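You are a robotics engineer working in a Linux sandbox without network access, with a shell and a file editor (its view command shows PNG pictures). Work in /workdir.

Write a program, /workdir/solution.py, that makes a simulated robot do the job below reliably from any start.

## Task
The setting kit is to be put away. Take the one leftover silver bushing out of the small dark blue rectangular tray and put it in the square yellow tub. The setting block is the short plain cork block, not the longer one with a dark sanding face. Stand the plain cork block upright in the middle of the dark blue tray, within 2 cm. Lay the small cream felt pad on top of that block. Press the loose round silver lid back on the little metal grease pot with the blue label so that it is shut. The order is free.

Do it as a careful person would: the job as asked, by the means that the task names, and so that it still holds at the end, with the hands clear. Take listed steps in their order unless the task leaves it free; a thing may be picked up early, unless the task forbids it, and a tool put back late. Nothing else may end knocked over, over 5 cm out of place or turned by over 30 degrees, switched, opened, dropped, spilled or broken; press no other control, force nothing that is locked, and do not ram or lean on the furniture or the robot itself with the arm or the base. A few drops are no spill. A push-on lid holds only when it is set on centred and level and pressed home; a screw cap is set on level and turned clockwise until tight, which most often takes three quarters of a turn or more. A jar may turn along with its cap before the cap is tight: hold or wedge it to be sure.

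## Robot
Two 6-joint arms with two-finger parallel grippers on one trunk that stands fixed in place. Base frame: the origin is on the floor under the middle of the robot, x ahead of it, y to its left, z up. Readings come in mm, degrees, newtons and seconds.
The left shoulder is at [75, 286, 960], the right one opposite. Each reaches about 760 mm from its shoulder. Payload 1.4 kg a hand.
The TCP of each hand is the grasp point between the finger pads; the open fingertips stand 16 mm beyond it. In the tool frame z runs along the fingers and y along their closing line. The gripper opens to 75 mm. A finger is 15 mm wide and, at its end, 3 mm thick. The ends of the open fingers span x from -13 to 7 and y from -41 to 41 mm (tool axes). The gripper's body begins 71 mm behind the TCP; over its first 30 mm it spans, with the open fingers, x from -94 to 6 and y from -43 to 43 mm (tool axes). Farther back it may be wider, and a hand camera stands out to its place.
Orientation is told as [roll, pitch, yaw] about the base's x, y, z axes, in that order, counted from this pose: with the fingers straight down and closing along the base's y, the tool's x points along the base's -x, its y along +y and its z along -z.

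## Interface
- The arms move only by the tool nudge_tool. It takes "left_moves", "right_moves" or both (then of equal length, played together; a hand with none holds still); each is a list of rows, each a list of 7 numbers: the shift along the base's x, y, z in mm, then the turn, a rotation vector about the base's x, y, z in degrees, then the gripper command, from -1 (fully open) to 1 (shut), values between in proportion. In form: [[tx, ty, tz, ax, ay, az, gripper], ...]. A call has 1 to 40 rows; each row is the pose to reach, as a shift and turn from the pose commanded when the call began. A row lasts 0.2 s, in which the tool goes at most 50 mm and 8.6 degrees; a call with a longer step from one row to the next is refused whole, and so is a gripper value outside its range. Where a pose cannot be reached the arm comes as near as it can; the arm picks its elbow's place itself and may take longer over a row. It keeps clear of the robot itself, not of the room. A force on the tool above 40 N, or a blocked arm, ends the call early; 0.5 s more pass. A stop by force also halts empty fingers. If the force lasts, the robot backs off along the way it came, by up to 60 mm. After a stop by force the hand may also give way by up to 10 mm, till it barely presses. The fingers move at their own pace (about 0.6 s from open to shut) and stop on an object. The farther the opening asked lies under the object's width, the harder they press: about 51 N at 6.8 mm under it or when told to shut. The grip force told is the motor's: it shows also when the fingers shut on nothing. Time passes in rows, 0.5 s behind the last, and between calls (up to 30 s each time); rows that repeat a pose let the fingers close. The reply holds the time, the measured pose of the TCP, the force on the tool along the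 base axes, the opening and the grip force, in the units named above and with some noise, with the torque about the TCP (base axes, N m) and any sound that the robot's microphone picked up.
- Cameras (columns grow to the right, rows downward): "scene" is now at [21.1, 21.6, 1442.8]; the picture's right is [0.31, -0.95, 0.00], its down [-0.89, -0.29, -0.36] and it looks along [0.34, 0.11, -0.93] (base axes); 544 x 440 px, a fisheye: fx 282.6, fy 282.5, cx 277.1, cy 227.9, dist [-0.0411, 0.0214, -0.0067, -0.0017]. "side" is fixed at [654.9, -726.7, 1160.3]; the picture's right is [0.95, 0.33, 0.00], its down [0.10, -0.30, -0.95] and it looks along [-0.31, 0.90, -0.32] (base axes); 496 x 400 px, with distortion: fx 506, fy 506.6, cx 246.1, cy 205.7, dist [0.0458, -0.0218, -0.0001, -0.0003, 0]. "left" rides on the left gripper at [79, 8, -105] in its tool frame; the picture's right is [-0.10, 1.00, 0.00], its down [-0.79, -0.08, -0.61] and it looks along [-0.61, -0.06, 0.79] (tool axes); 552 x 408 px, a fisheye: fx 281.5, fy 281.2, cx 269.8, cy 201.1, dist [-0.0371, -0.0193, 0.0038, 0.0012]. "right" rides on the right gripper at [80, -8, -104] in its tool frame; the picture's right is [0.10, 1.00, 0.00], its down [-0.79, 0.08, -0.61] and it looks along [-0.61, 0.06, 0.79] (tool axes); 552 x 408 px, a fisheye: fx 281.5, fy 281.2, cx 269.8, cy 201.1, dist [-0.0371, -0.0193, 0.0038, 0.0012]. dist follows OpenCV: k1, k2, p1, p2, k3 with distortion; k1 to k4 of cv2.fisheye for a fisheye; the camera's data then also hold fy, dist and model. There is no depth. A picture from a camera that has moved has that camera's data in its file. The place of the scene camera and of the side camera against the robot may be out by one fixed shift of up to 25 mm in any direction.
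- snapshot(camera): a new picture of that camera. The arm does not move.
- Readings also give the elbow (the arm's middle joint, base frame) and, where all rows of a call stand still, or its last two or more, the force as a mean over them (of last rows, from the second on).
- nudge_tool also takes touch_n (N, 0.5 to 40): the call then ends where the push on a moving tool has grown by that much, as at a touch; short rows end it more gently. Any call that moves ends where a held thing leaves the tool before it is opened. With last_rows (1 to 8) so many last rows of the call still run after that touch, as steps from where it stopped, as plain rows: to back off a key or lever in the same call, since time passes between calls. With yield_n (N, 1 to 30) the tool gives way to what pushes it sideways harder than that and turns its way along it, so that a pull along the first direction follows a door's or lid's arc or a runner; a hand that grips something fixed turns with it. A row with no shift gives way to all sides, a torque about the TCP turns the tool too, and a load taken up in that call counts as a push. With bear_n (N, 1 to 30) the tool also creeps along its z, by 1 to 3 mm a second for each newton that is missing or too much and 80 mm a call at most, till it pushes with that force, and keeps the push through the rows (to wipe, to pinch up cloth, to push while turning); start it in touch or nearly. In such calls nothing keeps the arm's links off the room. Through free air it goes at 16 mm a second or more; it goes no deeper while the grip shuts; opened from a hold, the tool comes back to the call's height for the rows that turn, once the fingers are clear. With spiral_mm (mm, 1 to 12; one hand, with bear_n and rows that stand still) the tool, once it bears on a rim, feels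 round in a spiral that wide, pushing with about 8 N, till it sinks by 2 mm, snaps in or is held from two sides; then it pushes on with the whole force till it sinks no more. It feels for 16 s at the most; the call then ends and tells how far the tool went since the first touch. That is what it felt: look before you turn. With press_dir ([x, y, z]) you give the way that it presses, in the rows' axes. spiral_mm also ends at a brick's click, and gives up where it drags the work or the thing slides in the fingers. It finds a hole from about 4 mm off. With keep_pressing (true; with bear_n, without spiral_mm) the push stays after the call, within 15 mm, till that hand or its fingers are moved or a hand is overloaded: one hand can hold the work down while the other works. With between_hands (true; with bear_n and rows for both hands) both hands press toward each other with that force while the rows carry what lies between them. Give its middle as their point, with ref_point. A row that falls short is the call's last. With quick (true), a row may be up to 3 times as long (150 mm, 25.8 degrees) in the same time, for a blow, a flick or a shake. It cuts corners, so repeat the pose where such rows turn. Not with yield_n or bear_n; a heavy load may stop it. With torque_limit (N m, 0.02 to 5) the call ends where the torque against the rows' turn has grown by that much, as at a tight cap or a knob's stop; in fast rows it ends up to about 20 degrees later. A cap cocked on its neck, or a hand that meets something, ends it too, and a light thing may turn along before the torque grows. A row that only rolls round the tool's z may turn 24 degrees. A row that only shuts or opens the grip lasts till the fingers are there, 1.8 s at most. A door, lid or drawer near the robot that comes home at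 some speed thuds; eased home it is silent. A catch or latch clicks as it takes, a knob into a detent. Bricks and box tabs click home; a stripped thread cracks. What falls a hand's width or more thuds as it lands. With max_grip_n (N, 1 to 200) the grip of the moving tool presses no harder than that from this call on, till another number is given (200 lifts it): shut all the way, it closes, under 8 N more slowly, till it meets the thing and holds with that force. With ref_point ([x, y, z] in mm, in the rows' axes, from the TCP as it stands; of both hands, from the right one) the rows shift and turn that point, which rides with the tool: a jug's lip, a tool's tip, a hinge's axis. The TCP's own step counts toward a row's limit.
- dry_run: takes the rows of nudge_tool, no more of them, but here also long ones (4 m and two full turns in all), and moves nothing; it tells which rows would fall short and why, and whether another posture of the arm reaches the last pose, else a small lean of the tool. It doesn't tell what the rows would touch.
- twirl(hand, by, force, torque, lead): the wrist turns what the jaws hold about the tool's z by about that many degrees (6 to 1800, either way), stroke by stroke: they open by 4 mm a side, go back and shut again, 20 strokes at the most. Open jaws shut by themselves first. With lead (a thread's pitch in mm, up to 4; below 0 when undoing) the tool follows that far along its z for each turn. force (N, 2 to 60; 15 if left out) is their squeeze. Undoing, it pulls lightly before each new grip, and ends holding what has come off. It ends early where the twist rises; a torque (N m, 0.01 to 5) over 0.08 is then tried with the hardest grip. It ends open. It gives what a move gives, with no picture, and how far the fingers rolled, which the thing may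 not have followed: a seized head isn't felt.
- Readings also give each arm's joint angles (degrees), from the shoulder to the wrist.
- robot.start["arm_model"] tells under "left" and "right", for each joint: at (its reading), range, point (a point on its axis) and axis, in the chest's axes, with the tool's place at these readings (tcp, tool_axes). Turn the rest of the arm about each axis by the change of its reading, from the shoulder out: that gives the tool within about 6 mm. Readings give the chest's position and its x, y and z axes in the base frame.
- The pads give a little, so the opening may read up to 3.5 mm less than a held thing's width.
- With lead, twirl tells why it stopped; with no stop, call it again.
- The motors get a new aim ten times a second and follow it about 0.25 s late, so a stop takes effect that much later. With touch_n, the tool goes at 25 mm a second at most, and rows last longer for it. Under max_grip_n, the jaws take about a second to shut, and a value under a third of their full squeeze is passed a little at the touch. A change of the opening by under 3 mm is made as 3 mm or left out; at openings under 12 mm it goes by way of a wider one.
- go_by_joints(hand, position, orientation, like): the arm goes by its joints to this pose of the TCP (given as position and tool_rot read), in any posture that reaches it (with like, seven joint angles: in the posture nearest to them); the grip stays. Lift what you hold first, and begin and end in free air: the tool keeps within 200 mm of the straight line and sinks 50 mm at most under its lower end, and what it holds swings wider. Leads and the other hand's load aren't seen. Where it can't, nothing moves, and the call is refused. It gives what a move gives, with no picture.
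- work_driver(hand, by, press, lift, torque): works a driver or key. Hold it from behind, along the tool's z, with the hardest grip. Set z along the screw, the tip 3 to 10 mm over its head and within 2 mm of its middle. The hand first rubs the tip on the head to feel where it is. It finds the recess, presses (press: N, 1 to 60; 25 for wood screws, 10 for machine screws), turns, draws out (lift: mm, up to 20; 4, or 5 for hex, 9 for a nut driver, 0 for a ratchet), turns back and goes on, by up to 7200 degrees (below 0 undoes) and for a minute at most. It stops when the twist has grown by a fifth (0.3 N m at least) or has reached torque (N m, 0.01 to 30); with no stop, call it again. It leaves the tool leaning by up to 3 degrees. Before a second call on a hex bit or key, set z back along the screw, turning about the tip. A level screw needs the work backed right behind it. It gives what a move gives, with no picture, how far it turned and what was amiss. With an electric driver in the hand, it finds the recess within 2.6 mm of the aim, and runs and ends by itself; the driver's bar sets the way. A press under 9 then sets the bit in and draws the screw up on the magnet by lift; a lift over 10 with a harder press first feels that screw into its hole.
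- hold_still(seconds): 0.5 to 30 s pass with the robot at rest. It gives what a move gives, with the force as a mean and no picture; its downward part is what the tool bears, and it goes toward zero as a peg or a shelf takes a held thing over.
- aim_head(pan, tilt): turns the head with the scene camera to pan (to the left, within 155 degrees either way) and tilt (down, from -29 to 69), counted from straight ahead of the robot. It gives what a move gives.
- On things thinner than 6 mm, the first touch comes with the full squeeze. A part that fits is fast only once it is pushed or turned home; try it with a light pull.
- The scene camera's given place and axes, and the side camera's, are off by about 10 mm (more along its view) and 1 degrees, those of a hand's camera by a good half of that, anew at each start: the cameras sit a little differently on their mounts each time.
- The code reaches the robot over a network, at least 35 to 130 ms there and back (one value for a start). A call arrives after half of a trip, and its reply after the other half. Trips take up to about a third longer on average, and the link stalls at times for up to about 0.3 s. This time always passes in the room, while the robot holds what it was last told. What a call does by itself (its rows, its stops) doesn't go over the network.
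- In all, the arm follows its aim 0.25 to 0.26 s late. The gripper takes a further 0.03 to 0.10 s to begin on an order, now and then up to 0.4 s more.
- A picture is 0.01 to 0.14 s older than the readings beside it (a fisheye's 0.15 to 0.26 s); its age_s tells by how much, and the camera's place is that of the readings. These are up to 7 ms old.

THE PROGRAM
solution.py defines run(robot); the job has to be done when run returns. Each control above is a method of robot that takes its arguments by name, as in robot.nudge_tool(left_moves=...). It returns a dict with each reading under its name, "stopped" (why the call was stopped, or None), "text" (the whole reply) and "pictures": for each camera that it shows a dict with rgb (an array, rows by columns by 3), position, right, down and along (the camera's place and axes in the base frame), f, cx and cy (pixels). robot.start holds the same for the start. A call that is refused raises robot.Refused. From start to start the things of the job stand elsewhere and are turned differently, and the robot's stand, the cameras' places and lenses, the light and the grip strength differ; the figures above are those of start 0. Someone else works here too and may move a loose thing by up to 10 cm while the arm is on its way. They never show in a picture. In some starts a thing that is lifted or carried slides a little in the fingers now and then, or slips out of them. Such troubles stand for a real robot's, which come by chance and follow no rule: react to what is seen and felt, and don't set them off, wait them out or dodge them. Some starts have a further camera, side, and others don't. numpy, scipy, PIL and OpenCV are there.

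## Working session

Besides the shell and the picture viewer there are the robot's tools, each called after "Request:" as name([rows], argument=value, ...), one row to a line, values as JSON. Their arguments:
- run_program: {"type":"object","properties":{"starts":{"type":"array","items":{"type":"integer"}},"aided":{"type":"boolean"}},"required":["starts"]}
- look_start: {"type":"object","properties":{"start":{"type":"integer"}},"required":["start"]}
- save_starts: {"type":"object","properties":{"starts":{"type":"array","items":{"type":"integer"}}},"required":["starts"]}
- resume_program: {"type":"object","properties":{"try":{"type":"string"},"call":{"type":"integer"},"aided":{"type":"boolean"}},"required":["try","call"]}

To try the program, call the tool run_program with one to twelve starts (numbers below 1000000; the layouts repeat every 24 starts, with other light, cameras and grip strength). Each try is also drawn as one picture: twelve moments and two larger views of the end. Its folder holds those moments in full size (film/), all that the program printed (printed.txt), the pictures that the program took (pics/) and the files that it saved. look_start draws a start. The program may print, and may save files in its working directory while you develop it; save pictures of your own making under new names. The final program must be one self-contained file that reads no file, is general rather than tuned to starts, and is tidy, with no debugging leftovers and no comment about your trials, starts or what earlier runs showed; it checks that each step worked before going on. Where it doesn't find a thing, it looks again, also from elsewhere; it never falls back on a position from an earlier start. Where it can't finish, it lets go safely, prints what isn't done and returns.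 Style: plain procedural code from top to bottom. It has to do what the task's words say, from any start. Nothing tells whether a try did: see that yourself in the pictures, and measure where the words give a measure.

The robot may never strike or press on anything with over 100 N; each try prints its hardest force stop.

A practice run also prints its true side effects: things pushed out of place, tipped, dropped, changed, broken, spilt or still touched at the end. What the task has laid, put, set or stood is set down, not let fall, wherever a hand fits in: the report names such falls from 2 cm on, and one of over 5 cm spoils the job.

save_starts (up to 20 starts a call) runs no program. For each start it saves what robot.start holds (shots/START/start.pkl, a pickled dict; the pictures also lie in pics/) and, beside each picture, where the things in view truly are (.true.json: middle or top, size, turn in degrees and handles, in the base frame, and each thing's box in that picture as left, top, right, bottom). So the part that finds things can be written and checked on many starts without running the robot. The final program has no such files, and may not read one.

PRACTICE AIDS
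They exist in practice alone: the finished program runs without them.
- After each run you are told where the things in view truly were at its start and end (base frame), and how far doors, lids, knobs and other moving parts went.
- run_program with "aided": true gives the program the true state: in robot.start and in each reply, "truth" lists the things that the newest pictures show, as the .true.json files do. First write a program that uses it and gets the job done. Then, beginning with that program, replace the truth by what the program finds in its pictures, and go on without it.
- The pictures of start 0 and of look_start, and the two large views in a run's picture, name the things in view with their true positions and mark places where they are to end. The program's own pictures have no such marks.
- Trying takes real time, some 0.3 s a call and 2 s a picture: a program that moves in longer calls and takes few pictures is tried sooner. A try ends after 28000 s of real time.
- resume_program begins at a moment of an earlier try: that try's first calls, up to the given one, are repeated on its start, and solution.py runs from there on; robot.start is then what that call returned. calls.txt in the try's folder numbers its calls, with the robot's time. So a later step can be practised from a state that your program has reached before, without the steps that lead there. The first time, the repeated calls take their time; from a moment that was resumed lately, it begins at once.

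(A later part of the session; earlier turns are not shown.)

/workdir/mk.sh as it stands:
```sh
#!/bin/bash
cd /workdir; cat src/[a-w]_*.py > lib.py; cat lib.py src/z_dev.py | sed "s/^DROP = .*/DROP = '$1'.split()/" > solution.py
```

Request:
run_program(starts=[82,83,84,85,86,87,88,89,90], aided=true)

```text
start 82: the program ran to its end; ended at 310 s after 147 calls; force stops 0; side effects: none; picture: runs/023_start82/film.png
truly, at the start (base frame, mm): tuner bushing middle [299.0, -43.0, 775.0], turned 76.0 degrees; parts tub middle [571.0, -137.0, 795.0], turned 88.0 degrees; plain cork block middle [298.0, -129.0, 782.0], turned -159.0 degrees; bit tray middle [300.0, -30.0, 769.0], turned 14.0 degrees; felt pad middle [466.0, -216.0, 762.0], turned 77.0 degrees; grease pot middle [363.0, 52.0, 776.0], turned -154.0 degrees; lid middle [420.0, 180.0, 765.0], turned -90.0 degrees
truly, at the end (base frame, mm): tuner bushing middle [571.0, -134.0, 771.0], turned 19.0 degrees; parts tub middle [571.0, -137.0, 795.0], turned 88.0 degrees; plain cork block middle [299.0, -31.0, 790.0], turned 104.0 degrees; bit tray middle [300.0, -30.0, 769.0], turned 14.0 degrees; felt pad middle [298.0, -30.0, 815.0], turned 19.0 degrees; grease pot middle [364.0, 51.0, 776.0], turned -154.0 degrees; guitar pick middle [583.0, 384.0, 761.0], turned -40.0 degrees; guitar pick middle [598.0, 441.0, 761.0], turned -90.0 degrees; guitar pick middle [581.0, 258.0, 761.0], turned 60.0 degrees; sanding block middle [620.0, -380.0, 773.0], turned -20.0 degrees; guitar pick middle [609.0, 328.0, 761.0], turned 10.0 degrees; lid middle [364.0, 51.0, 792.0], turned -120.0 degrees; cross screwdriver middle [600.0, -610.0, 775.0], turned -82.0 degrees; guitar jack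 plug middle [680.0, 378.0, 767.0], turned 177.0 degrees
heard snap 57; round bushing True 64; calls 148 pictures 35 cpu 34 MB 311 snap 1

start 83: the program ran to its end; ended at 292 s after 143 calls; force stops 0; side effects: none; picture: runs/023_start83/film.png
truly, at the start (base frame, mm): tuner bushing middle [347.0, -78.0, 775.0], turned -140.0 degrees; parts tub middle [551.0, -216.0, 795.0], turned 59.0 degrees; plain cork block middle [424.0, -188.0, 782.0], turned 53.0 degrees; bit tray middle [339.0, -87.0, 769.0], turned 158.0 degrees; felt pad middle [405.0, -271.0, 762.0], turned 47.0 degrees; grease pot middle [306.0, 30.0, 776.0], turned -147.0 degrees; lid middle [420.0, 130.0, 765.0], turned -90.0 degrees; guitar pick middle [583.0, 334.0, 761.0], turned -40.0 degrees; guitar pick middle [581.0, 208.0, 761.0], turned 60.0 degrees; guitar pick middle [609.0, 278.0, 761.0], turned 10.0 degrees; guitar pick middle [598.0, 391.0, 761.0], turned -90.0 degrees; sanding block middle [620.0, -430.0, 773.0], turned -20.0 degrees
truly, at the end (base frame, mm): tuner bushing middle [557.0, -222.0, 771.0], turned -5.0 degrees; parts tub middle [551.0, -216.0, 795.0], turned 59.0 degrees; plain cork block middle [339.0, -87.0, 790.0], turned 73.0 degrees; bit tray middle [339.0, -87.0, 769.0], turned 158.0 degrees; felt pad middle [334.0, -86.0, 815.0], turned -17.0 degrees; grease pot middle [305.0, 30.0, 776.0], turned -146.0 degrees; sanding block middle [620.0, -430.0, 773.0], turned -20.0 degrees; guitar pick middle [609.0, 278.0, 761.0], turned 10.0 degrees; lid middle [305.0, 30.0, 792.0], turned -105.0 degrees; guitar pick middle [581.0, 208.0, 761.0], turned 60.0 degrees; cross screwdriver middle [600.0, -660.0, 775.0], turned -82.0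 degrees
truly, parts that move: guitar bass knob turns from 0 (shut) to 300 (open) degrees: 300 at the start, 300 to 300 on the way, 300 at the end; amp tone knob turns from 0 (shut) to 300 (open) degrees: 150 at the start, 150 to 150 on the way, 150 at the end
heard snap 57; calls 144 pictures 34 cpu 34 MB 312 snap 1

start 84: the program ran to its end; ended at 308 s after 146 calls; force stops 0; side effects: none; picture: runs/023_start84/film.png
truly, at the start (base frame, mm): tuner bushing middle [488.0, 22.0, 775.0], turned 105.0 degrees; parts tub middle [640.0, -116.0, 795.0], turned 164.0 degrees; plain cork block middle [421.0, -203.0, 782.0], turned 150.0 degrees; bit tray middle [483.0, 34.0, 769.0], turned 43.0 degrees; felt pad middle [505.0, -130.0, 762.0], turned -45.0 degrees; grease pot middle [363.0, 128.0, 776.0], turned 32.0 degrees; lid middle [470.0, 230.0, 765.0], turned -90.0 degrees; guitar pick middle [633.0, 434.0, 761.0], turned -40.0 degrees
truly, at the end (base frame, mm): tuner bushing middle [655.0, -134.0, 769.0], turned -53.0 degrees; parts tub middle [640.0, -116.0, 795.0], turned 164.0 degrees; plain cork block middle [482.0, 34.0, 790.0], turned 135.0 degrees; bit tray middle [483.0, 34.0, 769.0], turned 43.0 degrees; felt pad middle [479.0, 32.0, 815.0], turned 52.0 degrees; grease pot middle [364.0, 128.0, 776.0], turned 31.0 degrees; lid middle [364.0, 128.0, 792.0], turned -105.0 degrees; guitar pick middle [633.0, 434.0, 761.0], turned -40.0 degrees; guitar pick middle [631.0, 308.0, 761.0], turned 60.0 degrees; guitar pick middle [648.0, 491.0, 761.0], turned -90.0 degrees; guitar pick middle [659.0, 378.0, 761.0], turned 10.0 degrees; cross screwdriver middle [650.0, -560.0, 775.0], turned -82.0 degrees; sanding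 block middle [670.0, -330.0, 773.0], turned -20.0 degrees
heard snap 54; round bushing True 60; calls 147 pictures 35 cpu 37 MB 310 snap 1

start 85: the program ran to its end; ended at 297 s after 146 calls; force stops 0; side effects: none; picture: runs/023_start85/film.png
truly, at the start (base frame, mm): tuner bushing middle [519.0, -115.0, 775.0], turned 63.0 degrees; parts tub middle [630.0, -182.0, 795.0], turned -69.0 degrees; plain cork block middle [404.0, -303.0, 782.0], turned 48.0 degrees; bit tray middle [523.0, -103.0, 769.0], turned 1.0 degrees; felt pad middle [498.0, -194.0, 762.0], turned -24.0 degrees; grease pot middle [541.0, 148.0, 776.0], turned -7.0 degrees; lid middle [470.0, 180.0, 765.0], turned -90.0 degrees; guitar pick middle [631.0, 258.0, 761.0], turned 60.0 degrees; guitar pick middle [633.0, 384.0, 761.0], turned -40.0 degrees; guitar pick middle [659.0, 328.0, 761.0], turned 10.0 degrees
truly, at the end (base frame, mm): tuner bushing middle [620.0, -182.0, 769.0], turned 139.0 degrees; parts tub middle [630.0, -182.0, 795.0], turned -69.0 degrees; plain cork block middle [523.0, -103.0, 790.0], turned 90.0 degrees; bit tray middle [523.0, -103.0, 769.0], turned 1.0 degrees; felt pad middle [525.0, -101.0, 815.0], turned 6.0 degrees; grease pot middle [512.0, 234.0, 776.0], turned -1.0 degrees; lid middle [512.0, 234.0, 792.0], turned -91.0 degrees; guitar pick middle [633.0, 384.0, 761.0], turned -40.0 degrees; guitar pick middle [648.0, 441.0, 761.0], turned -90.0 degrees; guitar pick middle [631.0, 258.0, 761.0], turned 60.0 degrees; sanding block middle [670.0, -380.0, 773.0], turned -20.0 degrees; guitar pick middle [659.0, 328.0, 761.0], turned 10.0 degrees
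truly, parts that move: amp volume knob turns from 0 (shut) to 300 (open) degrees: 0 at the start, 0 to 0 on the way, 0 at the end; amp power switch turns from -24 (shut) to 24 (open) degrees: -24 at the start, -24 to -24 on the way, -24 at the end
heard snap 54; calls 147 pictures 34 cpu 31 MB 310 snap 1

start 86: the program ran to its end; ended at 371 s after 189 calls; force stops 0; side effects: none; picture: runs/023_start86/film.png
truly, at the start (base frame, mm): tuner bushing middle [358.0, -43.0, 775.0], turned -93.0 degrees; parts tub middle [602.0, -165.0, 795.0], turned -39.0 degrees; plain cork block middle [340.0, -284.0, 782.0], turned -98.0 degrees; bit tray middle [360.0, -55.0, 769.0], turned -155.0 degrees; felt pad middle [479.0, -43.0, 762.0], turned -141.0 degrees; grease pot middle [334.0, 63.0, 776.0], turned 49.0 degrees; lid middle [420.0, 180.0, 765.0], turned -90.0 degrees; guitar pick middle [581.0, 258.0, 761.0], turned 60.0 degrees
truly, at the end (base frame, mm): tuner bushing middle [601.0, -166.0, 771.0], turned -123.0 degrees; parts tub middle [602.0, -165.0, 795.0], turned -39.0 degrees; plain cork block middle [360.0, -54.0, 790.0], turned -63.0 degrees; bit tray middle [360.0, -55.0, 769.0], turned -155.0 degrees; felt pad middle [360.0, -56.0, 815.0], turned -149.0 degrees; grease pot middle [334.0, 63.0, 776.0], turned 49.0 degrees; guitar pick middle [583.0, 384.0, 761.0], turned -40.0 degrees; guitar pick middle [598.0, 441.0, 761.0], turned -90.0 degrees; lid middle [334.0, 63.0, 792.0], turned -79.0 degrees; guitar pick middle [581.0, 258.0, 761.0], turned 60.0 degrees; sanding block middle [620.0, -380.0, 773.0], turned -20.0 degrees; guitar pick middle [609.0, 328.0, 761.0], turned 10.0 degrees; cross screwdriver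 middle [600.0, -610.0, 775.0], turned -82.0 degrees; guitar jack plug middle [680.0, 378.0, 767.0], turned 177.0 degrees
lower failed lid 60; round lid True 71; heard snap 102; round bushing True 109; calls 190 pictures 41 cpu 41 MB 311 snap 1

start 87: the program ran to its end; ended at 303 s after 152 calls; force stops 0; side effects: none; picture: runs/023_start87/film.png
truly, at the start (base frame, mm): tuner bushing middle [385.0, -37.0, 775.0], turned 124.0 degrees; parts tub middle [624.0, -259.0, 795.0], turned -2.0 degrees; plain cork block middle [425.0, -307.0, 782.0], turned -37.0 degrees; bit tray middle [376.0, -28.0, 769.0], turned 62.0 degrees; felt pad middle [560.0, -116.0, 762.0], turned -124.0 degrees; grease pot middle [528.0, 187.0, 776.0], turned 31.0 degrees; lid middle [470.0, 180.0, 765.0], turned -90.0 degrees; guitar pick middle [631.0, 258.0, 761.0], turned 60.0 degrees; guitar pick middle [633.0, 384.0, 761.0], turned -40.0 degrees; guitar pick middle [659.0, 328.0, 761.0], turned 10.0 degrees
truly, at the end (base frame, mm): tuner bushing middle [615.0, -262.0, 769.0], turned 68.0 degrees; parts tub middle [624.0, -259.0, 795.0], turned -2.0 degrees; plain cork block middle [376.0, -29.0, 790.0], turned -30.0 degrees; bit tray middle [376.0, -28.0, 769.0], turned 62.0 degrees; felt pad middle [376.0, -26.0, 815.0], turned -115.0 degrees; grease pot middle [529.0, 187.0, 776.0], turned 31.0 degrees; lid middle [529.0, 187.0, 792.0], turned -91.0 degrees; guitar pick middle [633.0, 384.0, 761.0], turned -40.0 degrees; guitar pick middle [648.0, 441.0, 761.0], turned -90.0 degrees; guitar pick middle [631.0, 258.0, 761.0], turned 60.0 degrees; sanding block middle [670.0, -380.0, 773.0], turned -20.0 degrees; guitar pick middle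 [659.0, 328.0, 761.0], turned 10.0 degrees
heard snap 60; round bushing True 67; calls 153 pictures 35 cpu 32 MB 311 snap 1

start 88: the program ran to its end; ended at 299 s after 138 calls; force stops 0; side effects: none; picture: runs/023_start88/film.png
truly, at the start (base frame, mm): tuner bushing middle [300.0, 28.0, 775.0], turned -164.0 degrees; parts tub middle [567.0, -163.0, 795.0], turned 152.0 degrees; plain cork block middle [348.0, -158.0, 782.0], turned -8.0 degrees; bit tray middle [289.0, 22.0, 769.0], turned 134.0 degrees; felt pad middle [417.0, -156.0, 762.0], turned 179.0 degrees; grease pot middle [512.0, 60.0, 776.0], turned -72.0 degrees; lid middle [420.0, 230.0, 765.0], turned -90.0 degrees
truly, at the end (base frame, mm): tuner bushing middle [569.0, -164.0, 771.0], turned 125.0 degrees; parts tub middle [567.0, -163.0, 795.0], turned 152.0 degrees; plain cork block middle [288.0, 21.0, 790.0], turned 46.0 degrees; bit tray middle [289.0, 22.0, 769.0], turned 134.0 degrees; felt pad middle [289.0, 20.0, 815.0], turned -32.0 degrees; grease pot middle [510.0, 60.0, 776.0], turned -72.0 degrees; cross screwdriver middle [600.0, -560.0, 775.0], turned -82.0 degrees; sanding block middle [620.0, -330.0, 773.0], turned -20.0 degrees; flat screwdriver middle [655.0, -560.0, 775.0], turned -86.0 degrees; guitar jack plug middle [680.0, 428.0, 767.0], turned 177.0 degrees; lid middle [510.0, 60.0, 792.0], turned -107.0 degrees
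truly, parts that move: amp volume knob turns from 0 (shut) to 300 (open) degrees: 0 at the start, 0 to 0 on the way, 0 at the end; amp tone knob turns from 0 (shut) to 300 (open) degrees: 150 at the start, 150 to 150 on the way, 150 at the end; amp gain knob turns from 0 (shut) to 300 (open) degrees: 90 at the start, 90 to 90 on the way, 90 at the end
heard snap 58; round bushing True 64; calls 139 pictures 35 cpu 34 MB 311 snap 1

start 89: the program ran to its end; ended at 280 s after 139 calls; force stops 0; side effects: none; picture: runs/023_start89/film.png
truly, at the start (base frame, mm): tuner bushing middle [413.0, -104.0, 775.0], turned -117.0 degrees; parts tub middle [542.0, -207.0, 795.0], turned -101.0 degrees; plain cork block middle [395.0, -288.0, 782.0], turned -162.0 degrees; bit tray middle [409.0, -116.0, 769.0], turned -179.0 degrees; felt pad middle [361.0, -208.0, 762.0], turned -58.0 degrees; grease pot middle [481.0, 160.0, 776.0], turned -167.0 degrees; lid middle [420.0, 180.0, 765.0], turned -90.0 degrees; guitar pick middle [581.0, 258.0, 761.0], turned 60.0 degrees; sanding block middle [620.0, -380.0, 773.0], turned -20.0 degrees; guitar pick middle [583.0, 384.0, 761.0], turned -40.0 degrees; guitar pick middle [609.0, 328.0, 761.0], turned 10.0 degrees; guitar pick middle [598.0, 441.0, 761.0], turned -90.0 degrees; cross screwdriver middle [600.0, -610.0, 775.0], turned -82.0 degrees
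truly, at the end (base frame, mm): tuner bushing middle [546.0, -198.0, 769.0], turned 151.0 degrees; parts tub middle [542.0, -207.0, 795.0], turned -101.0 degrees; plain cork block middle [409.0, -116.0, 790.0], turned -91.0 degrees; bit tray middle [409.0, -116.0, 769.0], turned -179.0 degrees; felt pad middle [409.0, -116.0, 815.0], turned 6.0 degrees; grease pot middle [483.0, 158.0, 776.0], turned -167.0 degrees; lid middle [483.0, 158.0, 792.0], turned -91.0 degrees; guitar pick middle [583.0, 384.0, 761.0], turned -40.0 degrees; guitar pick middle [598.0, 441.0, 761.0], turned -90.0 degrees; sanding block middle [620.0, -380.0, 773.0], turned -20.0 degrees; guitar pick middle [581.0, 258.0, 761.0], turned 60.0 degrees; guitar pick middle [609.0, 328.0, 761.0], turned 10.0 degrees; cross screwdriver middle [600.0, -610.0, 775.0], turned -82.0 degrees; guitar jack plug middle [680.0, 378.0, 767.0], turned 177.0 degrees
heard snap 56; calls 140 pictures 34 cpu 32 MB 312 snap 1

start 90: the program ran to its end; ended at 271 s after 132 calls; force stops 0; side effects: none; picture: runs/023_start90/film.png
truly, at the start (base frame, mm): tuner bushing middle [477.0, -67.0, 775.0], turned -21.0 degrees; parts tub middle [618.0, -236.0, 795.0], turned 106.0 degrees; plain cork block middle [363.0, -207.0, 782.0], turned -124.0 degrees; bit tray middle [489.0, -69.0, 769.0], turned -83.0 degrees; felt pad middle [562.0, -346.0, 762.0], turned 170.0 degrees; grease pot middle [401.0, 113.0, 776.0], turned 133.0 degrees; lid middle [470.0, 130.0, 765.0], turned -90.0 degrees; guitar pick middle [633.0, 334.0, 761.0], turned -40.0 degrees; guitar pick middle [631.0, 208.0, 761.0], turned 60.0 degrees; guitar pick middle [659.0, 278.0, 761.0], turned 10.0 degrees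; guitar pick middle [648.0, 391.0, 761.0], turned -90.0 degrees
truly, at the end (base frame, mm): tuner bushing middle [624.0, -235.0, 771.0], turned -12.0 degrees; parts tub middle [618.0, -236.0, 795.0], turned 106.0 degrees; plain cork block middle [487.0, -70.0, 790.0], turned -172.0 degrees; bit tray middle [489.0, -69.0, 769.0], turned -83.0 degrees; felt pad middle [487.0, -65.0, 815.0], turned -78.0 degrees; grease pot middle [401.0, 113.0, 776.0], turned 132.0 degrees; lid middle [401.0, 113.0, 792.0], turned -106.0 degrees; guitar pick middle [633.0, 334.0, 761.0], turned -40.0 degrees; guitar pick middle [648.0, 391.0, 761.0], turned -90.0 degrees; sanding block middle [670.0, -430.0, 773.0], turned -20.0 degrees; guitar pick middle [659.0, 278.0, 761.0], turned 10.0 degrees; guitar pick middle [631.0, 208.0, 761.0], turned 60.0 degrees
truly, parts that move: guitar bass knob turns from 0 (shut) to 300 (open) degrees: 300 at the start, 300 to 300 on the way, 300 at the end; amp volume knob turns from 0 (shut) to 300 (open) degrees: 0 at the start, 0 to 0 on the way, 0 at the end; amp tone knob turns from 0 (shut) to 300 (open) degrees: 150 at the start, 150 to 150 on the way, 150 at the end
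heard snap 55; calls 133 pictures 34 cpu 30 MB 313 snap 1
```

```bash
cd /workdir && ./mk.sh && wc -l lib.py && cp lib.py solution.py && python -c "import ast;ast.parse(open('solution.py').read())" && (python -m pyflakes solution.py 2>&1 | head); awk 'length>110' solution.py | wc -l; grep -n -i "truth\|open(\|pickle\|trial\|start [0-9]" solution.py | head
```

```text
1234 lib.py
python3.13: No module named pyflakes
70
```

```bash
cd /workdir && sed -n 1,420p solution.py
```

```text
"""Put the setting kit away: lid on the pot, bushing into the tub, block into the tray, pad on the block.

The arms' readings are off by centimetres and degrees, so each hand camera is first calibrated
against its own fingers and against the grain of the bench. Things are found by fitting their
outlines to the pictures. Poses are 4 x 4 matrices in the base frame, in mm.
"""
import cv2
import numpy as np
from scipy.signal import fftconvolve
from scipy.spatial.transform import Rotation

BENCH_Z = 760.0
UP = np.array([0.0, 0.0, 1.0])
FINGERS_DOWN = np.diag([-1.0, 1.0, -1.0])
JOINTS = [0, 1, 3, 4, 5, 6]

# A finger in tool axes, from its tip up: z, x of its front edge, and how far its outer and inner face lie out.
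FINGER = np.array([[16, -6.7, 3.4, 0.9], [7.8, -14.5, 5.1, 0.9], [-0.4, -21.4, 6.4, 0.9], [-8.6, -29.3, 8.3, 1.6],
                   [-16.8, -36.5, 10.4, 2], [-27, -46.2, 15.1, 2.7], [-37.2, -56.1, 19.3, 3.3], [-47.5, -73, 24, 4],
                   [-55.5, -96, 28, 4], [-71, -96, 30, 4]])
FINGER_BACK = 5.3
WEDGE = np.radians(43)

# The joints' friction as the lag in degrees that sets them going, and their stiffness in N m per radian.
FRICTION = np.array([0.18, 0.6, 0.42, 0.27, 0.25, 0.3])
STIFFNESS = np.array([80, 80, 80, 10, 10, 10])

# With the elbow straighter than this, friction reads as a large force on the tool.
LEAST_BEND = 30

# The wrist's readings are off by some degrees, so it may meet its stop before they tell.
MOST_WRIST = 82

# Each thing as rings (length, width, corner radius, height) from its foot up; x runs along its length.
SHAPES = {"tray": [(85.5, 57.5, 5.5, 2), (89.5, 62, 5.5, 16.5)], "tub": [(59, 59, 12, 0.5), (64, 64, 13, 69)],
          "block": [(49, 31, 3, 2), (49, 31, 3, 43)], "pad": [(59, 36, 0.5, 0), (59, 36, 0.5, 3.5)],
          "sanding block": [(70, 40, 3, 1), (70, 40, 3, 25)],
          "pot": [(29.6, 29.6, 14.8, 3.8), (29.6, 29.6, 14.8, 22.2), (31.2, 31.2, 15.6, 33)],
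          "lid": [(37.2, 37.2, 18.6, 0), (37.2, 37.2, 18.6, 7.7)],
          "bushing": [(13.4, 13.4, 6.7, 0.7), (7.8, 7.8, 3.9, 13.6)]}
HEIGHTS = {"tray": 19, "tub": 70, "block": 45, "pad": 4, "sanding block": 26, "pot": 33, "lid": 9, "bushing": 14}
TRAY_FLOOR = 8.0
ROUND = ("pot", "lid", "bushing")
PALE = ("block", "pad")
TARGETS = {"lid": "pot", "bushing": "tub", "block": "tray", "pad": "block"}
SEATS = {"lid": 29, "bushing": 4, "block": TRAY_FLOOR, "pad": HEIGHTS["block"]}

# What a loose thing may be found on besides the bench, and how high.
BASES = {"lid": ("pot", 31), "bushing": ("tray", TRAY_FLOOR), "block": ("tray", TRAY_FLOOR), "pad": ("block", HEIGHTS["block"])}

# Each thing's colour and its spread, as brightness, yellowness and blue share; the pot's is that of its label.
CORK = [(-0.2, 0.02, -0.19), (0.6, 0.016, 0.05)]
METAL = [(0.1, 0.015, -0.06), (0.9, 0.02, 0.075)]
COLOURS = {"tub": [(-0.4, 0.07, -0.47), (0.6, 0.04, 0.09)], "tray": [(-1.0, -0.02, 0.0), (0.55, 0.04, 0.08)],
           "pot": [(-0.65, -0.05, 0.13), (0.5, 0.045, 0.11)], "sanding block": CORK, "block": CORK,
           "pad": [(0.45, 0.037, -0.125), (0.45, 0.016, 0.04)], "lid": METAL, "bushing": METAL}

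# The rating from which a fit is taken for the thing, on the bench and on the tray's plain floor.
SURE = {"tub": 0.75, "tray": 0.75, "pot": 0.75, "sanding block": 0.85, "block": 0.67, "pad": 0.75, "lid": 0.8,
        "bushing": 0.85}
SURE_IN_TRAY = 0.6
LOOKALIKES = {"block": "sanding block", "sanding block": "block"}

# The fingertips' height over the thing's foot, the tool point over its middle, the squeeze, the cost of a crosswise grasp.
GRASPS = {"lid": {"tips": 0, "middle": [-1.5, 0, 12], "squeeze": 200},
          "bushing": {"tips": 6.5, "middle": [-1.5, 0, 12], "squeeze": 200},
          "block": {"tips": 22, "middle": [-4, 0, 4], "squeeze": 200, "crosswise": 1},
          "pad": {"tips": 0, "middle": [0, 0, 14], "squeeze": 8, "crosswise": 8}}

# Postures of the left hand's first look round (x, y, z, yaw, lean); the right hand's are their mirror image.
SURVEY = [(335, 270, 905, 45, 0), (440, 290, 885, -10, 10), (535, 240, 895, 10, 27), (505, 120, 890, -50, 25),
          (410, 90, 870, -90, 5), (335, 70, 915, 0, 0)]


# ---------------------------------------------------------------- geometry

def frame(position, axes=np.eye(3)):
    pose = np.eye(4)
    pose[:3, :3], pose[:3, 3] = axes, position
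    return pose


def turn(axis, degrees):
    return Rotation.from_euler(axis, degrees, degrees=True).as_matrix()


def carried(pose, points):
    return np.asarray(points, float) @ pose[:3, :3].T + pose[:3, 3]


def shifted(pose, shift):
    return frame(pose[:3, 3] + shift, pose[:3, :3])


def stepped(pose, step):
    """The pose turned about its own origin by step[:3] (radians) and shifted by step[3:]."""
    return frame(pose[:3, 3] + step[3:], cv2.Rodrigues(np.float64(step[:3]))[0] @ pose[:3, :3])


def step_between(start, goal):
    return np.r_[Rotation.from_matrix(goal[:3, :3] @ start[:3, :3].T).as_rotvec(), goal[:3, 3] - start[:3, 3]]


def yaw_of(pose):
    return np.degrees(np.arctan2(pose[1, 0], pose[0, 0]))


def apart(one, other):
    return np.linalg.norm(one[:2, 3] - other[:2, 3])


def near(one, other, distance, degrees=12):
    step = step_between(one, other)
    return np.linalg.norm(step[3:]) < distance and np.degrees(np.linalg.norm(step[:3])) < degrees


def skew(vectors):
    return np.cross(np.eye(3), vectors[:, None, :])


def ring(length, width, radius, z, count=32):
    """Points round a rectangle with rounded corners, at height z."""
    angle = (np.arange(count) + 0.5) * 2 * np.pi / count
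    c, s = np.cos(angle), np.sin(angle)
    return np.c_[np.sign(c) * (length / 2 - radius) + radius * c, np.sign(s) * (width / 2 - radius) + radius * s,
                 np.full(count, float(z))]


def solid(name):
    return np.vstack([ring(*size) for size in SHAPES[name]])


def spaced(loop, count):
    """So many points at even steps round a closed line."""
    loop = np.vstack([loop, loop[0]])
    along = np.r_[0, np.cumsum(np.linalg.norm(np.diff(loop, axis=0), axis=1))]
    return np.stack([np.interp((np.arange(count) + 0.5) / count * along[-1], along, axis) for axis in loop.T], 1)


def forward(arm, joints):
    """The tool's pose as read at these joint angles, and each joint's turn and shift of it per radian."""
    pose, axes, points = frame(arm["chest"]), [], []
    for j, axis, point in zip(JOINTS, arm["axes"], arm["points"]):
        axes.append(pose[:3, :3] @ axis)
        points.append(carried(pose, point))
        spin = cv2.Rodrigues(axis * np.radians(joints[j] - arm["home joints"][j]))[0]
        pose = pose @ frame(point - spin @ point, spin)
    pose = pose @ arm["home"]
    return pose, np.c_[axes, np.cross(axes, pose[:3, 3] - points)].T


def inverse(arm, goal, joints):
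    """Joint angles for a pose, from a first guess, and the degrees to spare to the nearest end (below 0: none)."""
    joints, scale = np.array(joints, float), np.array([200, 200, 200, 1, 1, 1])
    for _ in range(25):
        pose, rates = forward(arm, joints)
        miss, rates = step_between(pose, goal) * scale, rates * scale[:, None]
        if np.linalg.norm(miss) < 0.1:
            return joints, min(np.min(joints[JOINTS] - arm["ends"][:, 0]), np.min(arm["ends"][:, 1] - joints[JOINTS]))
        change = np.degrees(np.linalg.solve(rates.T @ rates + 25 * np.eye(6), rates.T @ miss))
        joints[JOINTS] += change * min(1, 25 / np.abs(change).max())
    return joints, -99.0


# ---------------------------------------------------------------- pictures

CONTRAST = np.float32([0.12, 1, 1])


def project(view, points):
    """Pixels of base-frame points in a fisheye view."""
    lens, local = view["lens"], (points - view["pose"][:3, 3]) @ view["pose"][:3, :3]
    off = np.hypot(local[..., 0], local[..., 1]) + 1e-9
    angle = np.arctan2(off, local[..., 2])
    spread = angle * np.polyval([*lens["dist"][::-1], 1], np.minimum(angle, 1.5) ** 2) / off
    return np.stack([lens["f"] * spread * local[..., 0] + lens["cx"],
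                     lens["fy"] * spread * local[..., 1] + lens["cy"]], -1)


def sample(image, pixels):
    flat = np.float32(pixels).reshape(-1, pixels.shape[-2], 2)
    values = cv2.remap(image, flat[..., 0], flat[..., 1], cv2.INTER_LINEAR)
    return values.reshape(pixels.shape[:-1] + image.shape[2:])


def blur(image, sigma):
    return cv2.GaussianBlur(image, (0, 0), sigma)


def view_of(picture):
    """A picture as brightness (0 for the wood), green share and blue share, with exposure and cast set by the wood."""
    rgb = blur(np.float32(picture["rgb"]) / 255, 0.6)
    light = np.where(rgb < 0.04045, rgb / 12.92, ((rgb + 0.055) / 1.055) ** 2.4)
    red, green, blue = blur(light, 1.5)[::3, ::3].reshape(-1, 3).T
    wood = (red > 1.6 * green) & (red < 5 * green) & (red > 3 * blue) & (red > 0.004)
    if wood.sum() > 500:
        cast = np.percentile(green[wood] / red[wood], 20) / 0.33
        light *= 0.133 / np.percentile(green[wood], 60) * cast ** np.float32([0.9, 0, -0.5])
    rgb = np.where(light < 0.00313, light * 12.92, 1.055 * light ** (1 / 2.4) - 0.055)
    total = rgb.sum(-1) + 0.16
    colour = np.dstack([np.log(total / 1.42), (rgb[..., 1] - rgb[..., 0]) / total, (rgb[..., 2] - rgb[..., 0]) / total])
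    colour = np.float32(colour)
    rows, columns = np.indices(total.shape)
    free = np.hypot(columns - picture["cx"], rows - picture["cy"]) < 0.96 * picture["f"]
    free[:3] = free[-3:] = False
    axes = Rotation.from_matrix(np.array([picture["right"], picture["down"], picture["along"]]).T).as_matrix()
    return {"colour": colour, "smooth": blur(colour, 0.8), "free": np.float32(free), "pose": frame(picture["position"], axes),
            "lens": {key: picture[key] for key in ("f", "fy", "cx", "cy", "dist")}}


def hide(view, points):
    """Marks what lies behind the convex body with these points as not seen."""
    hull = cv2.convexHull(np.int32(np.round(project(view, points))))
    cv2.fillConvexPoly(view["free"], hull, 0)
    cv2.polylines(view["free"], [hull], True, 0, 7)


def finger_edges(opening, heights):
    """For each finger its outer back edge, inner front edge and outer front edge, in tool axes."""
    front, thick, gap = (np.interp(-heights, -FINGER[:, 0], FINGER[:, i]) for i in (1, 2, 3))
    back = np.full(len(heights), FINGER_BACK)
    return [[np.c_[x, side * (opening / 2 + y), heights] for x, y in ((back, thick), (front, gap), (front, thick))]
            for side in (-1, 1)]


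def hide_hand(view, tool, opening):
    for edges in finger_edges(opening, np.linspace(16, -66, 20)):
        hide(view, carried(tool, np.vstack(edges)))
    view["free"][int(project(view, carried(tool, [-50, 0, -34]))[1]):] = 0


# ---------------------------------------------------------------- outlines of things

def outline(name, pose, eye):
    """Points on the edges of a thing that show from the eye, and the edges' directions there."""
    eye, lines = carried(np.linalg.inv(pose), eye), []
    if name == "fingers":
        lines += [line for edges in finger_edges(75, np.arange(14, -32, -2.0)) for line in edges[:2]]
        lines += [np.c_[np.full(5, FINGER_BACK), side * np.linspace(38.8, 40.2, 5), np.full(5, 16)] for side in (-1, 1)]
    if name in ("tray", "tub", "block", "sanding block"):
        corners = solid(name)
        flat = np.float32(100 * (corners - eye)[:, :2] / np.maximum((eye - corners)[:, 2:], 1))
        lines.append(spaced(corners[cv2.convexHull(flat, returnPoints=False)[:, 0]], 72))
    if name in ("tub", "pad", "pot", "lid", "bushing"):
        lines.append(spaced(ring(*SHAPES[name][-1]), 48))
    if name in ("pot", "bushing"):
        angle = np.arctan2(eye[1], eye[0]) + np.linspace(-1, 1, 18) * (1.2 if name == "pot" else 1.8)
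        lines += [np.c_[r * np.cos(angle), r * np.sin(angle), np.full(18, z)] for _, _, r, z in SHAPES[name][:-1]]
    return carried(pose, np.vstack(lines)), np.vstack([np.gradient(line, axis=0) for line in lines]) @ pose[:3, :3].T


def edge_pixels(view, name, pose):
    """The outline's points, their pixels, their normals in the picture and the pixels' change per mm."""
    points, directions = outline(name, pose, view["pose"][:3, 3])
    pixels = project(view, points)
    rates = np.stack([project(view, points + axis) - project(view, points - axis) for axis in 0.5 * np.eye(3)], -1)
    along = np.einsum("nij,nj->ni", rates, directions)
    return points, pixels, along[:, ::-1] * [1, -1] / (np.linalg.norm(along, axis=1, keepdims=True) + 1e-9), rates


def edge_strength(view, pixels, normals, reach):
    change = sample(view["colour"], pixels + reach * normals) - sample(view["colour"], pixels - reach * normals)
    return np.sqrt(change ** 2 @ CONTRAST ** 2)


def edge_support(view, pixels, normals, reach):
    """The share of the visible outline that lies on an edge, and the share that is visible."""
    free = sample(view["free"], pixels)
    across, along = (edge_strength(view, pixels, way, reach) for way in (normals, normals[:, ::-1] * [1, -1]))
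    strength = np.sqrt(np.clip((across - along - 0.006) / 0.06, 0, 1))
    return (strength * free).sum(-1) / np.maximum(free.sum(-1), 0.35 * free.shape[-1]), free.mean(-1)


def coarse_fit(view, name, pose, shifts, yaws):
    """The best of the poses that these shifts and turns about the upright give."""
    best, best_support = pose, -1
    for yaw in yaws:
        turned = frame(pose[:3, 3], turn("z", yaw) @ pose[:3, :3])
        _, pixels, normals, rates = edge_pixels(view, name, turned)
        moved = pixels + (rates @ shifts.T).transpose(2, 0, 1)
        support = edge_support(view, moved, normals, 1.5)[0] + edge_support(view, moved, normals, 3)[0]
        if support.max() > best_support:
            best, best_support = shifted(turned, shifts[support.argmax()]), support.max()
    return best


def fine_fit(view, name, pose, spread, reach=5):
    """Draws the outline onto the nearest edges. spread tells how far the pose may turn (degrees) and shift."""
    start, stiffness = pose, 1 / (np.r_[np.radians(spread[:3]), spread[3:]] + 1e-5) ** 2
    for width in (reach, reach, reach * 0.7, 3, 2.5, 2, 2):
        points, pixels, normals, rates = edge_pixels(view, name, pose)
        offsets = np.arange(-width, width + 0.01, 0.25)
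        strength = edge_strength(view, pixels + offsets[:, None, None] * normals, normals, 1)
        peak = (strength * (1 - 0.4 * (offsets[:, None] / width) ** 2)).argmax(0)
        near = np.exp(-(offsets[:, None] - offsets[peak]) ** 2 / 1.5) * strength ** 4 + 1e-16
        miss = offsets @ near / near.sum(0)
        weight = np.clip(strength.max(0) / 0.06, 0, 1) ** 2 * sample(view["free"], pixels) / (1 + (3 * miss / width) ** 2)
        across = np.einsum("ni,nij->nj", normals, rates)
        slopes = np.c_[np.cross(points - pose[:3, 3], across), across]
        pose = stepped(pose, np.linalg.solve(slopes.T * weight @ slopes + np.diag(stiffness),
                                             slopes.T @ (weight * miss) + stiffness * step_between(pose, start)))
    _, pixels, normals, _ = edge_pixels(view, name, pose)
    support, shown = edge_support(view, pixels, normals, 2)
    return {"pose": pose, "support": support, "shown": shown, "miss": np.average(np.abs(miss), weights=weight + 1e-9)}


def grid(reach, step, axes=2):
    line = np.arange(-reach, reach + 0.01, step)
    return np.stack(np.meshgrid(line, line, line if axes == 3 else [0.0]), -1).reshape(-1, 3)


# ---------------------------------------------------------------- where the hands truly are

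BENCH = np.float32(np.stack(np.meshgrid(np.arange(220, 820), np.arange(-560, 480), [BENCH_Z], indexing="ij"), -1)[:, :, 0])


def read_pose(reading, hand):
    return frame(reading[hand + "_position"], turn("xyz", reading[hand + "_tool_rot"]) @ FINGERS_DOWN)


def camera_mount(view, tool):
    """The camera's true pose in tool axes, from the open fingers in its picture."""
    local = dict(view, pose=np.linalg.inv(tool) @ view["pose"])
    fingers = coarse_fit(local, "fingers", np.eye(4), grid(16, 2, 3), [0])
    fingers = coarse_fit(local, "fingers", fingers, grid(5, 1, 3), [0])
    fit = fine_fit(local, "fingers", fingers, [0.4, 0.4, 0.4, 8, 8, 8])
    return np.linalg.inv(fit["pose"]) @ local["pose"]


def error_terms(arm, joints, tool):
    """How joint offsets, sag, a wrong mount and a shift of the arm would turn and move the camera in this posture."""
    rates = forward(arm, joints)[1] * np.radians(1)
    lever = (tool @ arm["mount"])[:3, 3] - tool[:3, 3]
    twists = np.vstack([rates[:3], rates[3:] + np.cross(rates[:3].T, lever).T])
    offsets = (twists - arm["drift at home"]) * [0.7, 0.7, 1, 4, 2.5, 2.5]
    mount = np.kron(np.diag([np.radians(0.4), 2.0]), tool[:3, :3])
    return {"hand": arm["hand"], "joints": np.array(joints), "twists": twists,
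            "terms": np.c_[offsets, twists * np.abs(rates[5]) / 10, mount, 4 * np.eye(6)[:, 3:]]}


def kinship(one, other):
    """The prior covariance between the camera's errors in two postures."""
    if one["hand"] != other["hand"]:
        return np.zeros((6, 6))
    near = np.exp(-np.sum((one["joints"] - other["joints"]) ** 2) / (2 * 35 ** 2))
    shared = one["terms"] @ other["terms"].T + 0.3 ** 2 * near * one["twists"] @ other["twists"].T
    if one is other:
        shared += 0.12 ** 2 * one["twists"] @ one["twists"].T + np.diag([0.001] * 3 + [0.3] * 3) ** 2
    return shared


def true_pose(arm, joints, tool):
    """Where the tool truly is when it is read at this pose and these joint angles."""
    here = error_terms(arm, joints, tool)
    error = sum((kinship(here, shot) @ shot["pull"] for shot in arm["chart"]["shots"]), np.zeros(6))
    return stepped(tool @ arm["mount"], error) @ np.linalg.inv(arm["mount"])


def bench_pixels(view):
    coarse = np.float32(project(view, BENCH[::4, ::4]))
    return cv2.warpAffine(coarse, np.array([[4.0, 0, 0], [0, 4.0, 0]]), BENCH.shape[1::-1], borderMode=cv2.BORDER_REPLICATE)


def bare_wood(view):
    """All that the calibration keeps of a view: where it shows bare wood, and how bright that is."""
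    bright, green, blue = cv2.split(blur(view["colour"], 1))
    wood = (green < -0.07) & (blue < -0.12) & (green - blue < 0.22) & (bright > -0.9) & (view["free"] > 0)
    return {"lens": view["lens"], "bare": cv2.erode(np.uint8(wood), np.ones((5, 5))),
            "bright": np.float16(view["colour"][..., 0])}


def flatten_grain(shot):
    """Lays the bare wood of a shot out flat, one pixel to the mm, and keeps only its grain."""
    pixels, eye = bench_pixels(shot), shot["pose"][:3, 3]
    wood = np.float32(sample(np.float32(shot["bare"]), pixels) > 0.99)
    wood *= (BENCH[..., 0] - eye[0]) ** 2 + (BENCH[..., 1] - eye[1]) ** 2 < (1.9 * (eye[2] - BENCH_Z)) ** 2
    bright = sample(np.float32(shot["bright"]), pixels) * wood
    fine, broad = (blur(bright, sigma) / (blur(wood, sigma) + 1e-4) for sigma in (1, 5))
    shot.update(grain=np.int8(np.round(800 * np.clip(fine - broad, -0.15, 0.15) * wood)), wood=wood > 0, laid=shot["pose"])


def match_grain(one, other, reach):
    """Patches of grain found in both shots: their rays in the first, and weighted cross axes in the second."""
    (rx, ry), hx, hy, rays, crosses = reach, 24, 14, [], []
    shared = cv2.blur(np.float32(one["wood"] & other["wood"]), (2 * hy + 1, 2 * hx + 1))
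    for i in range(hx + rx, len(BENCH) - hx - rx, hx):
        for j in range(hy + ry, BENCH.shape[1] - hy - ry, 2 * hy):
            patch = np.float32(one["grain"][i - hx:i + hx + 1, j - hy:j + hy + 1])
            if shared[i, j] < 0.85 or patch.std() < 6.4:
                continue
            area = np.float32(other["grain"][i - hx - rx:i + hx + rx + 1, j - hy - ry:j + hy + ry + 1])
            likeness = cv2.matchTemplate(area, patch, cv2.TM_CCOEFF_NORMED)
            u, v = np.unravel_index(likeness.argmax(), likeness.shape)
            if likeness[u, v] < 0.75 or not (2 <= u <= 2 * rx - 2 and 2 <= v <= 2 * ry - 2):
                continue
            rows, steps = likeness[u - 2:u + 3], np.arange(-2, 3)
            top = rows[:, v - 1:v + 2].argmax(1) + v - 1
            left, middle, right = (rows[steps + 2, top + k] for k in (-1, 0, 1))
            bend = np.maximum(2 * middle - left - right, 1e-4)
            side = (right - left) / (2 * bend)
            crest, course = np.polyfit(steps, middle + bend * side ** 2 / 2, 2), np.polyfit(steps, top + side, 1)
            if crest[0] > -1e-5:
                continue
            ahead, noise = np.clip(-crest[1] / (2 * crest[0]), -2, 2), (1.01 - middle[2]) / 30
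            sx, sy = np.sqrt(noise / (-2 * crest[0]) + 0.1), np.sqrt(noise / bend[2] + 0.01)
            ray = BENCH[i, j] + [u + ahead - rx, np.polyval(course, ahead) - ry, 0] - other["laid"][:3, 3]
            cross = np.array([[1 / sx, 0], [-course[0] / sy, 1 / sy]]) @ np.c_[np.eye(2), -ray[:2] / ray[2]]
            rays.append((BENCH[i, j] - one["laid"][:3, 3]) @ one["laid"][:3, :3])
            crosses.append(cross @ other["laid"][:3, :3] * np.linalg.norm(ray))
    return np.array(rays), np.array(crosses)


def adjust(chart, tolerances):
    """Finds the errors of all the shots that best fit the grain matches and the prior."""
    shots, prior = chart["shots"], np.linalg.inv(chart["kinship"])
    errors = np.concatenate([shot["error"] for shot in shots])
    for tolerance in tolerances:
        normal, slope = prior.copy(), -prior @ errors
        for (a, b), (rays, crosses) in chart["matches"].items():
            first, second = shots[a]["pose"], shots[b]["pose"]
```

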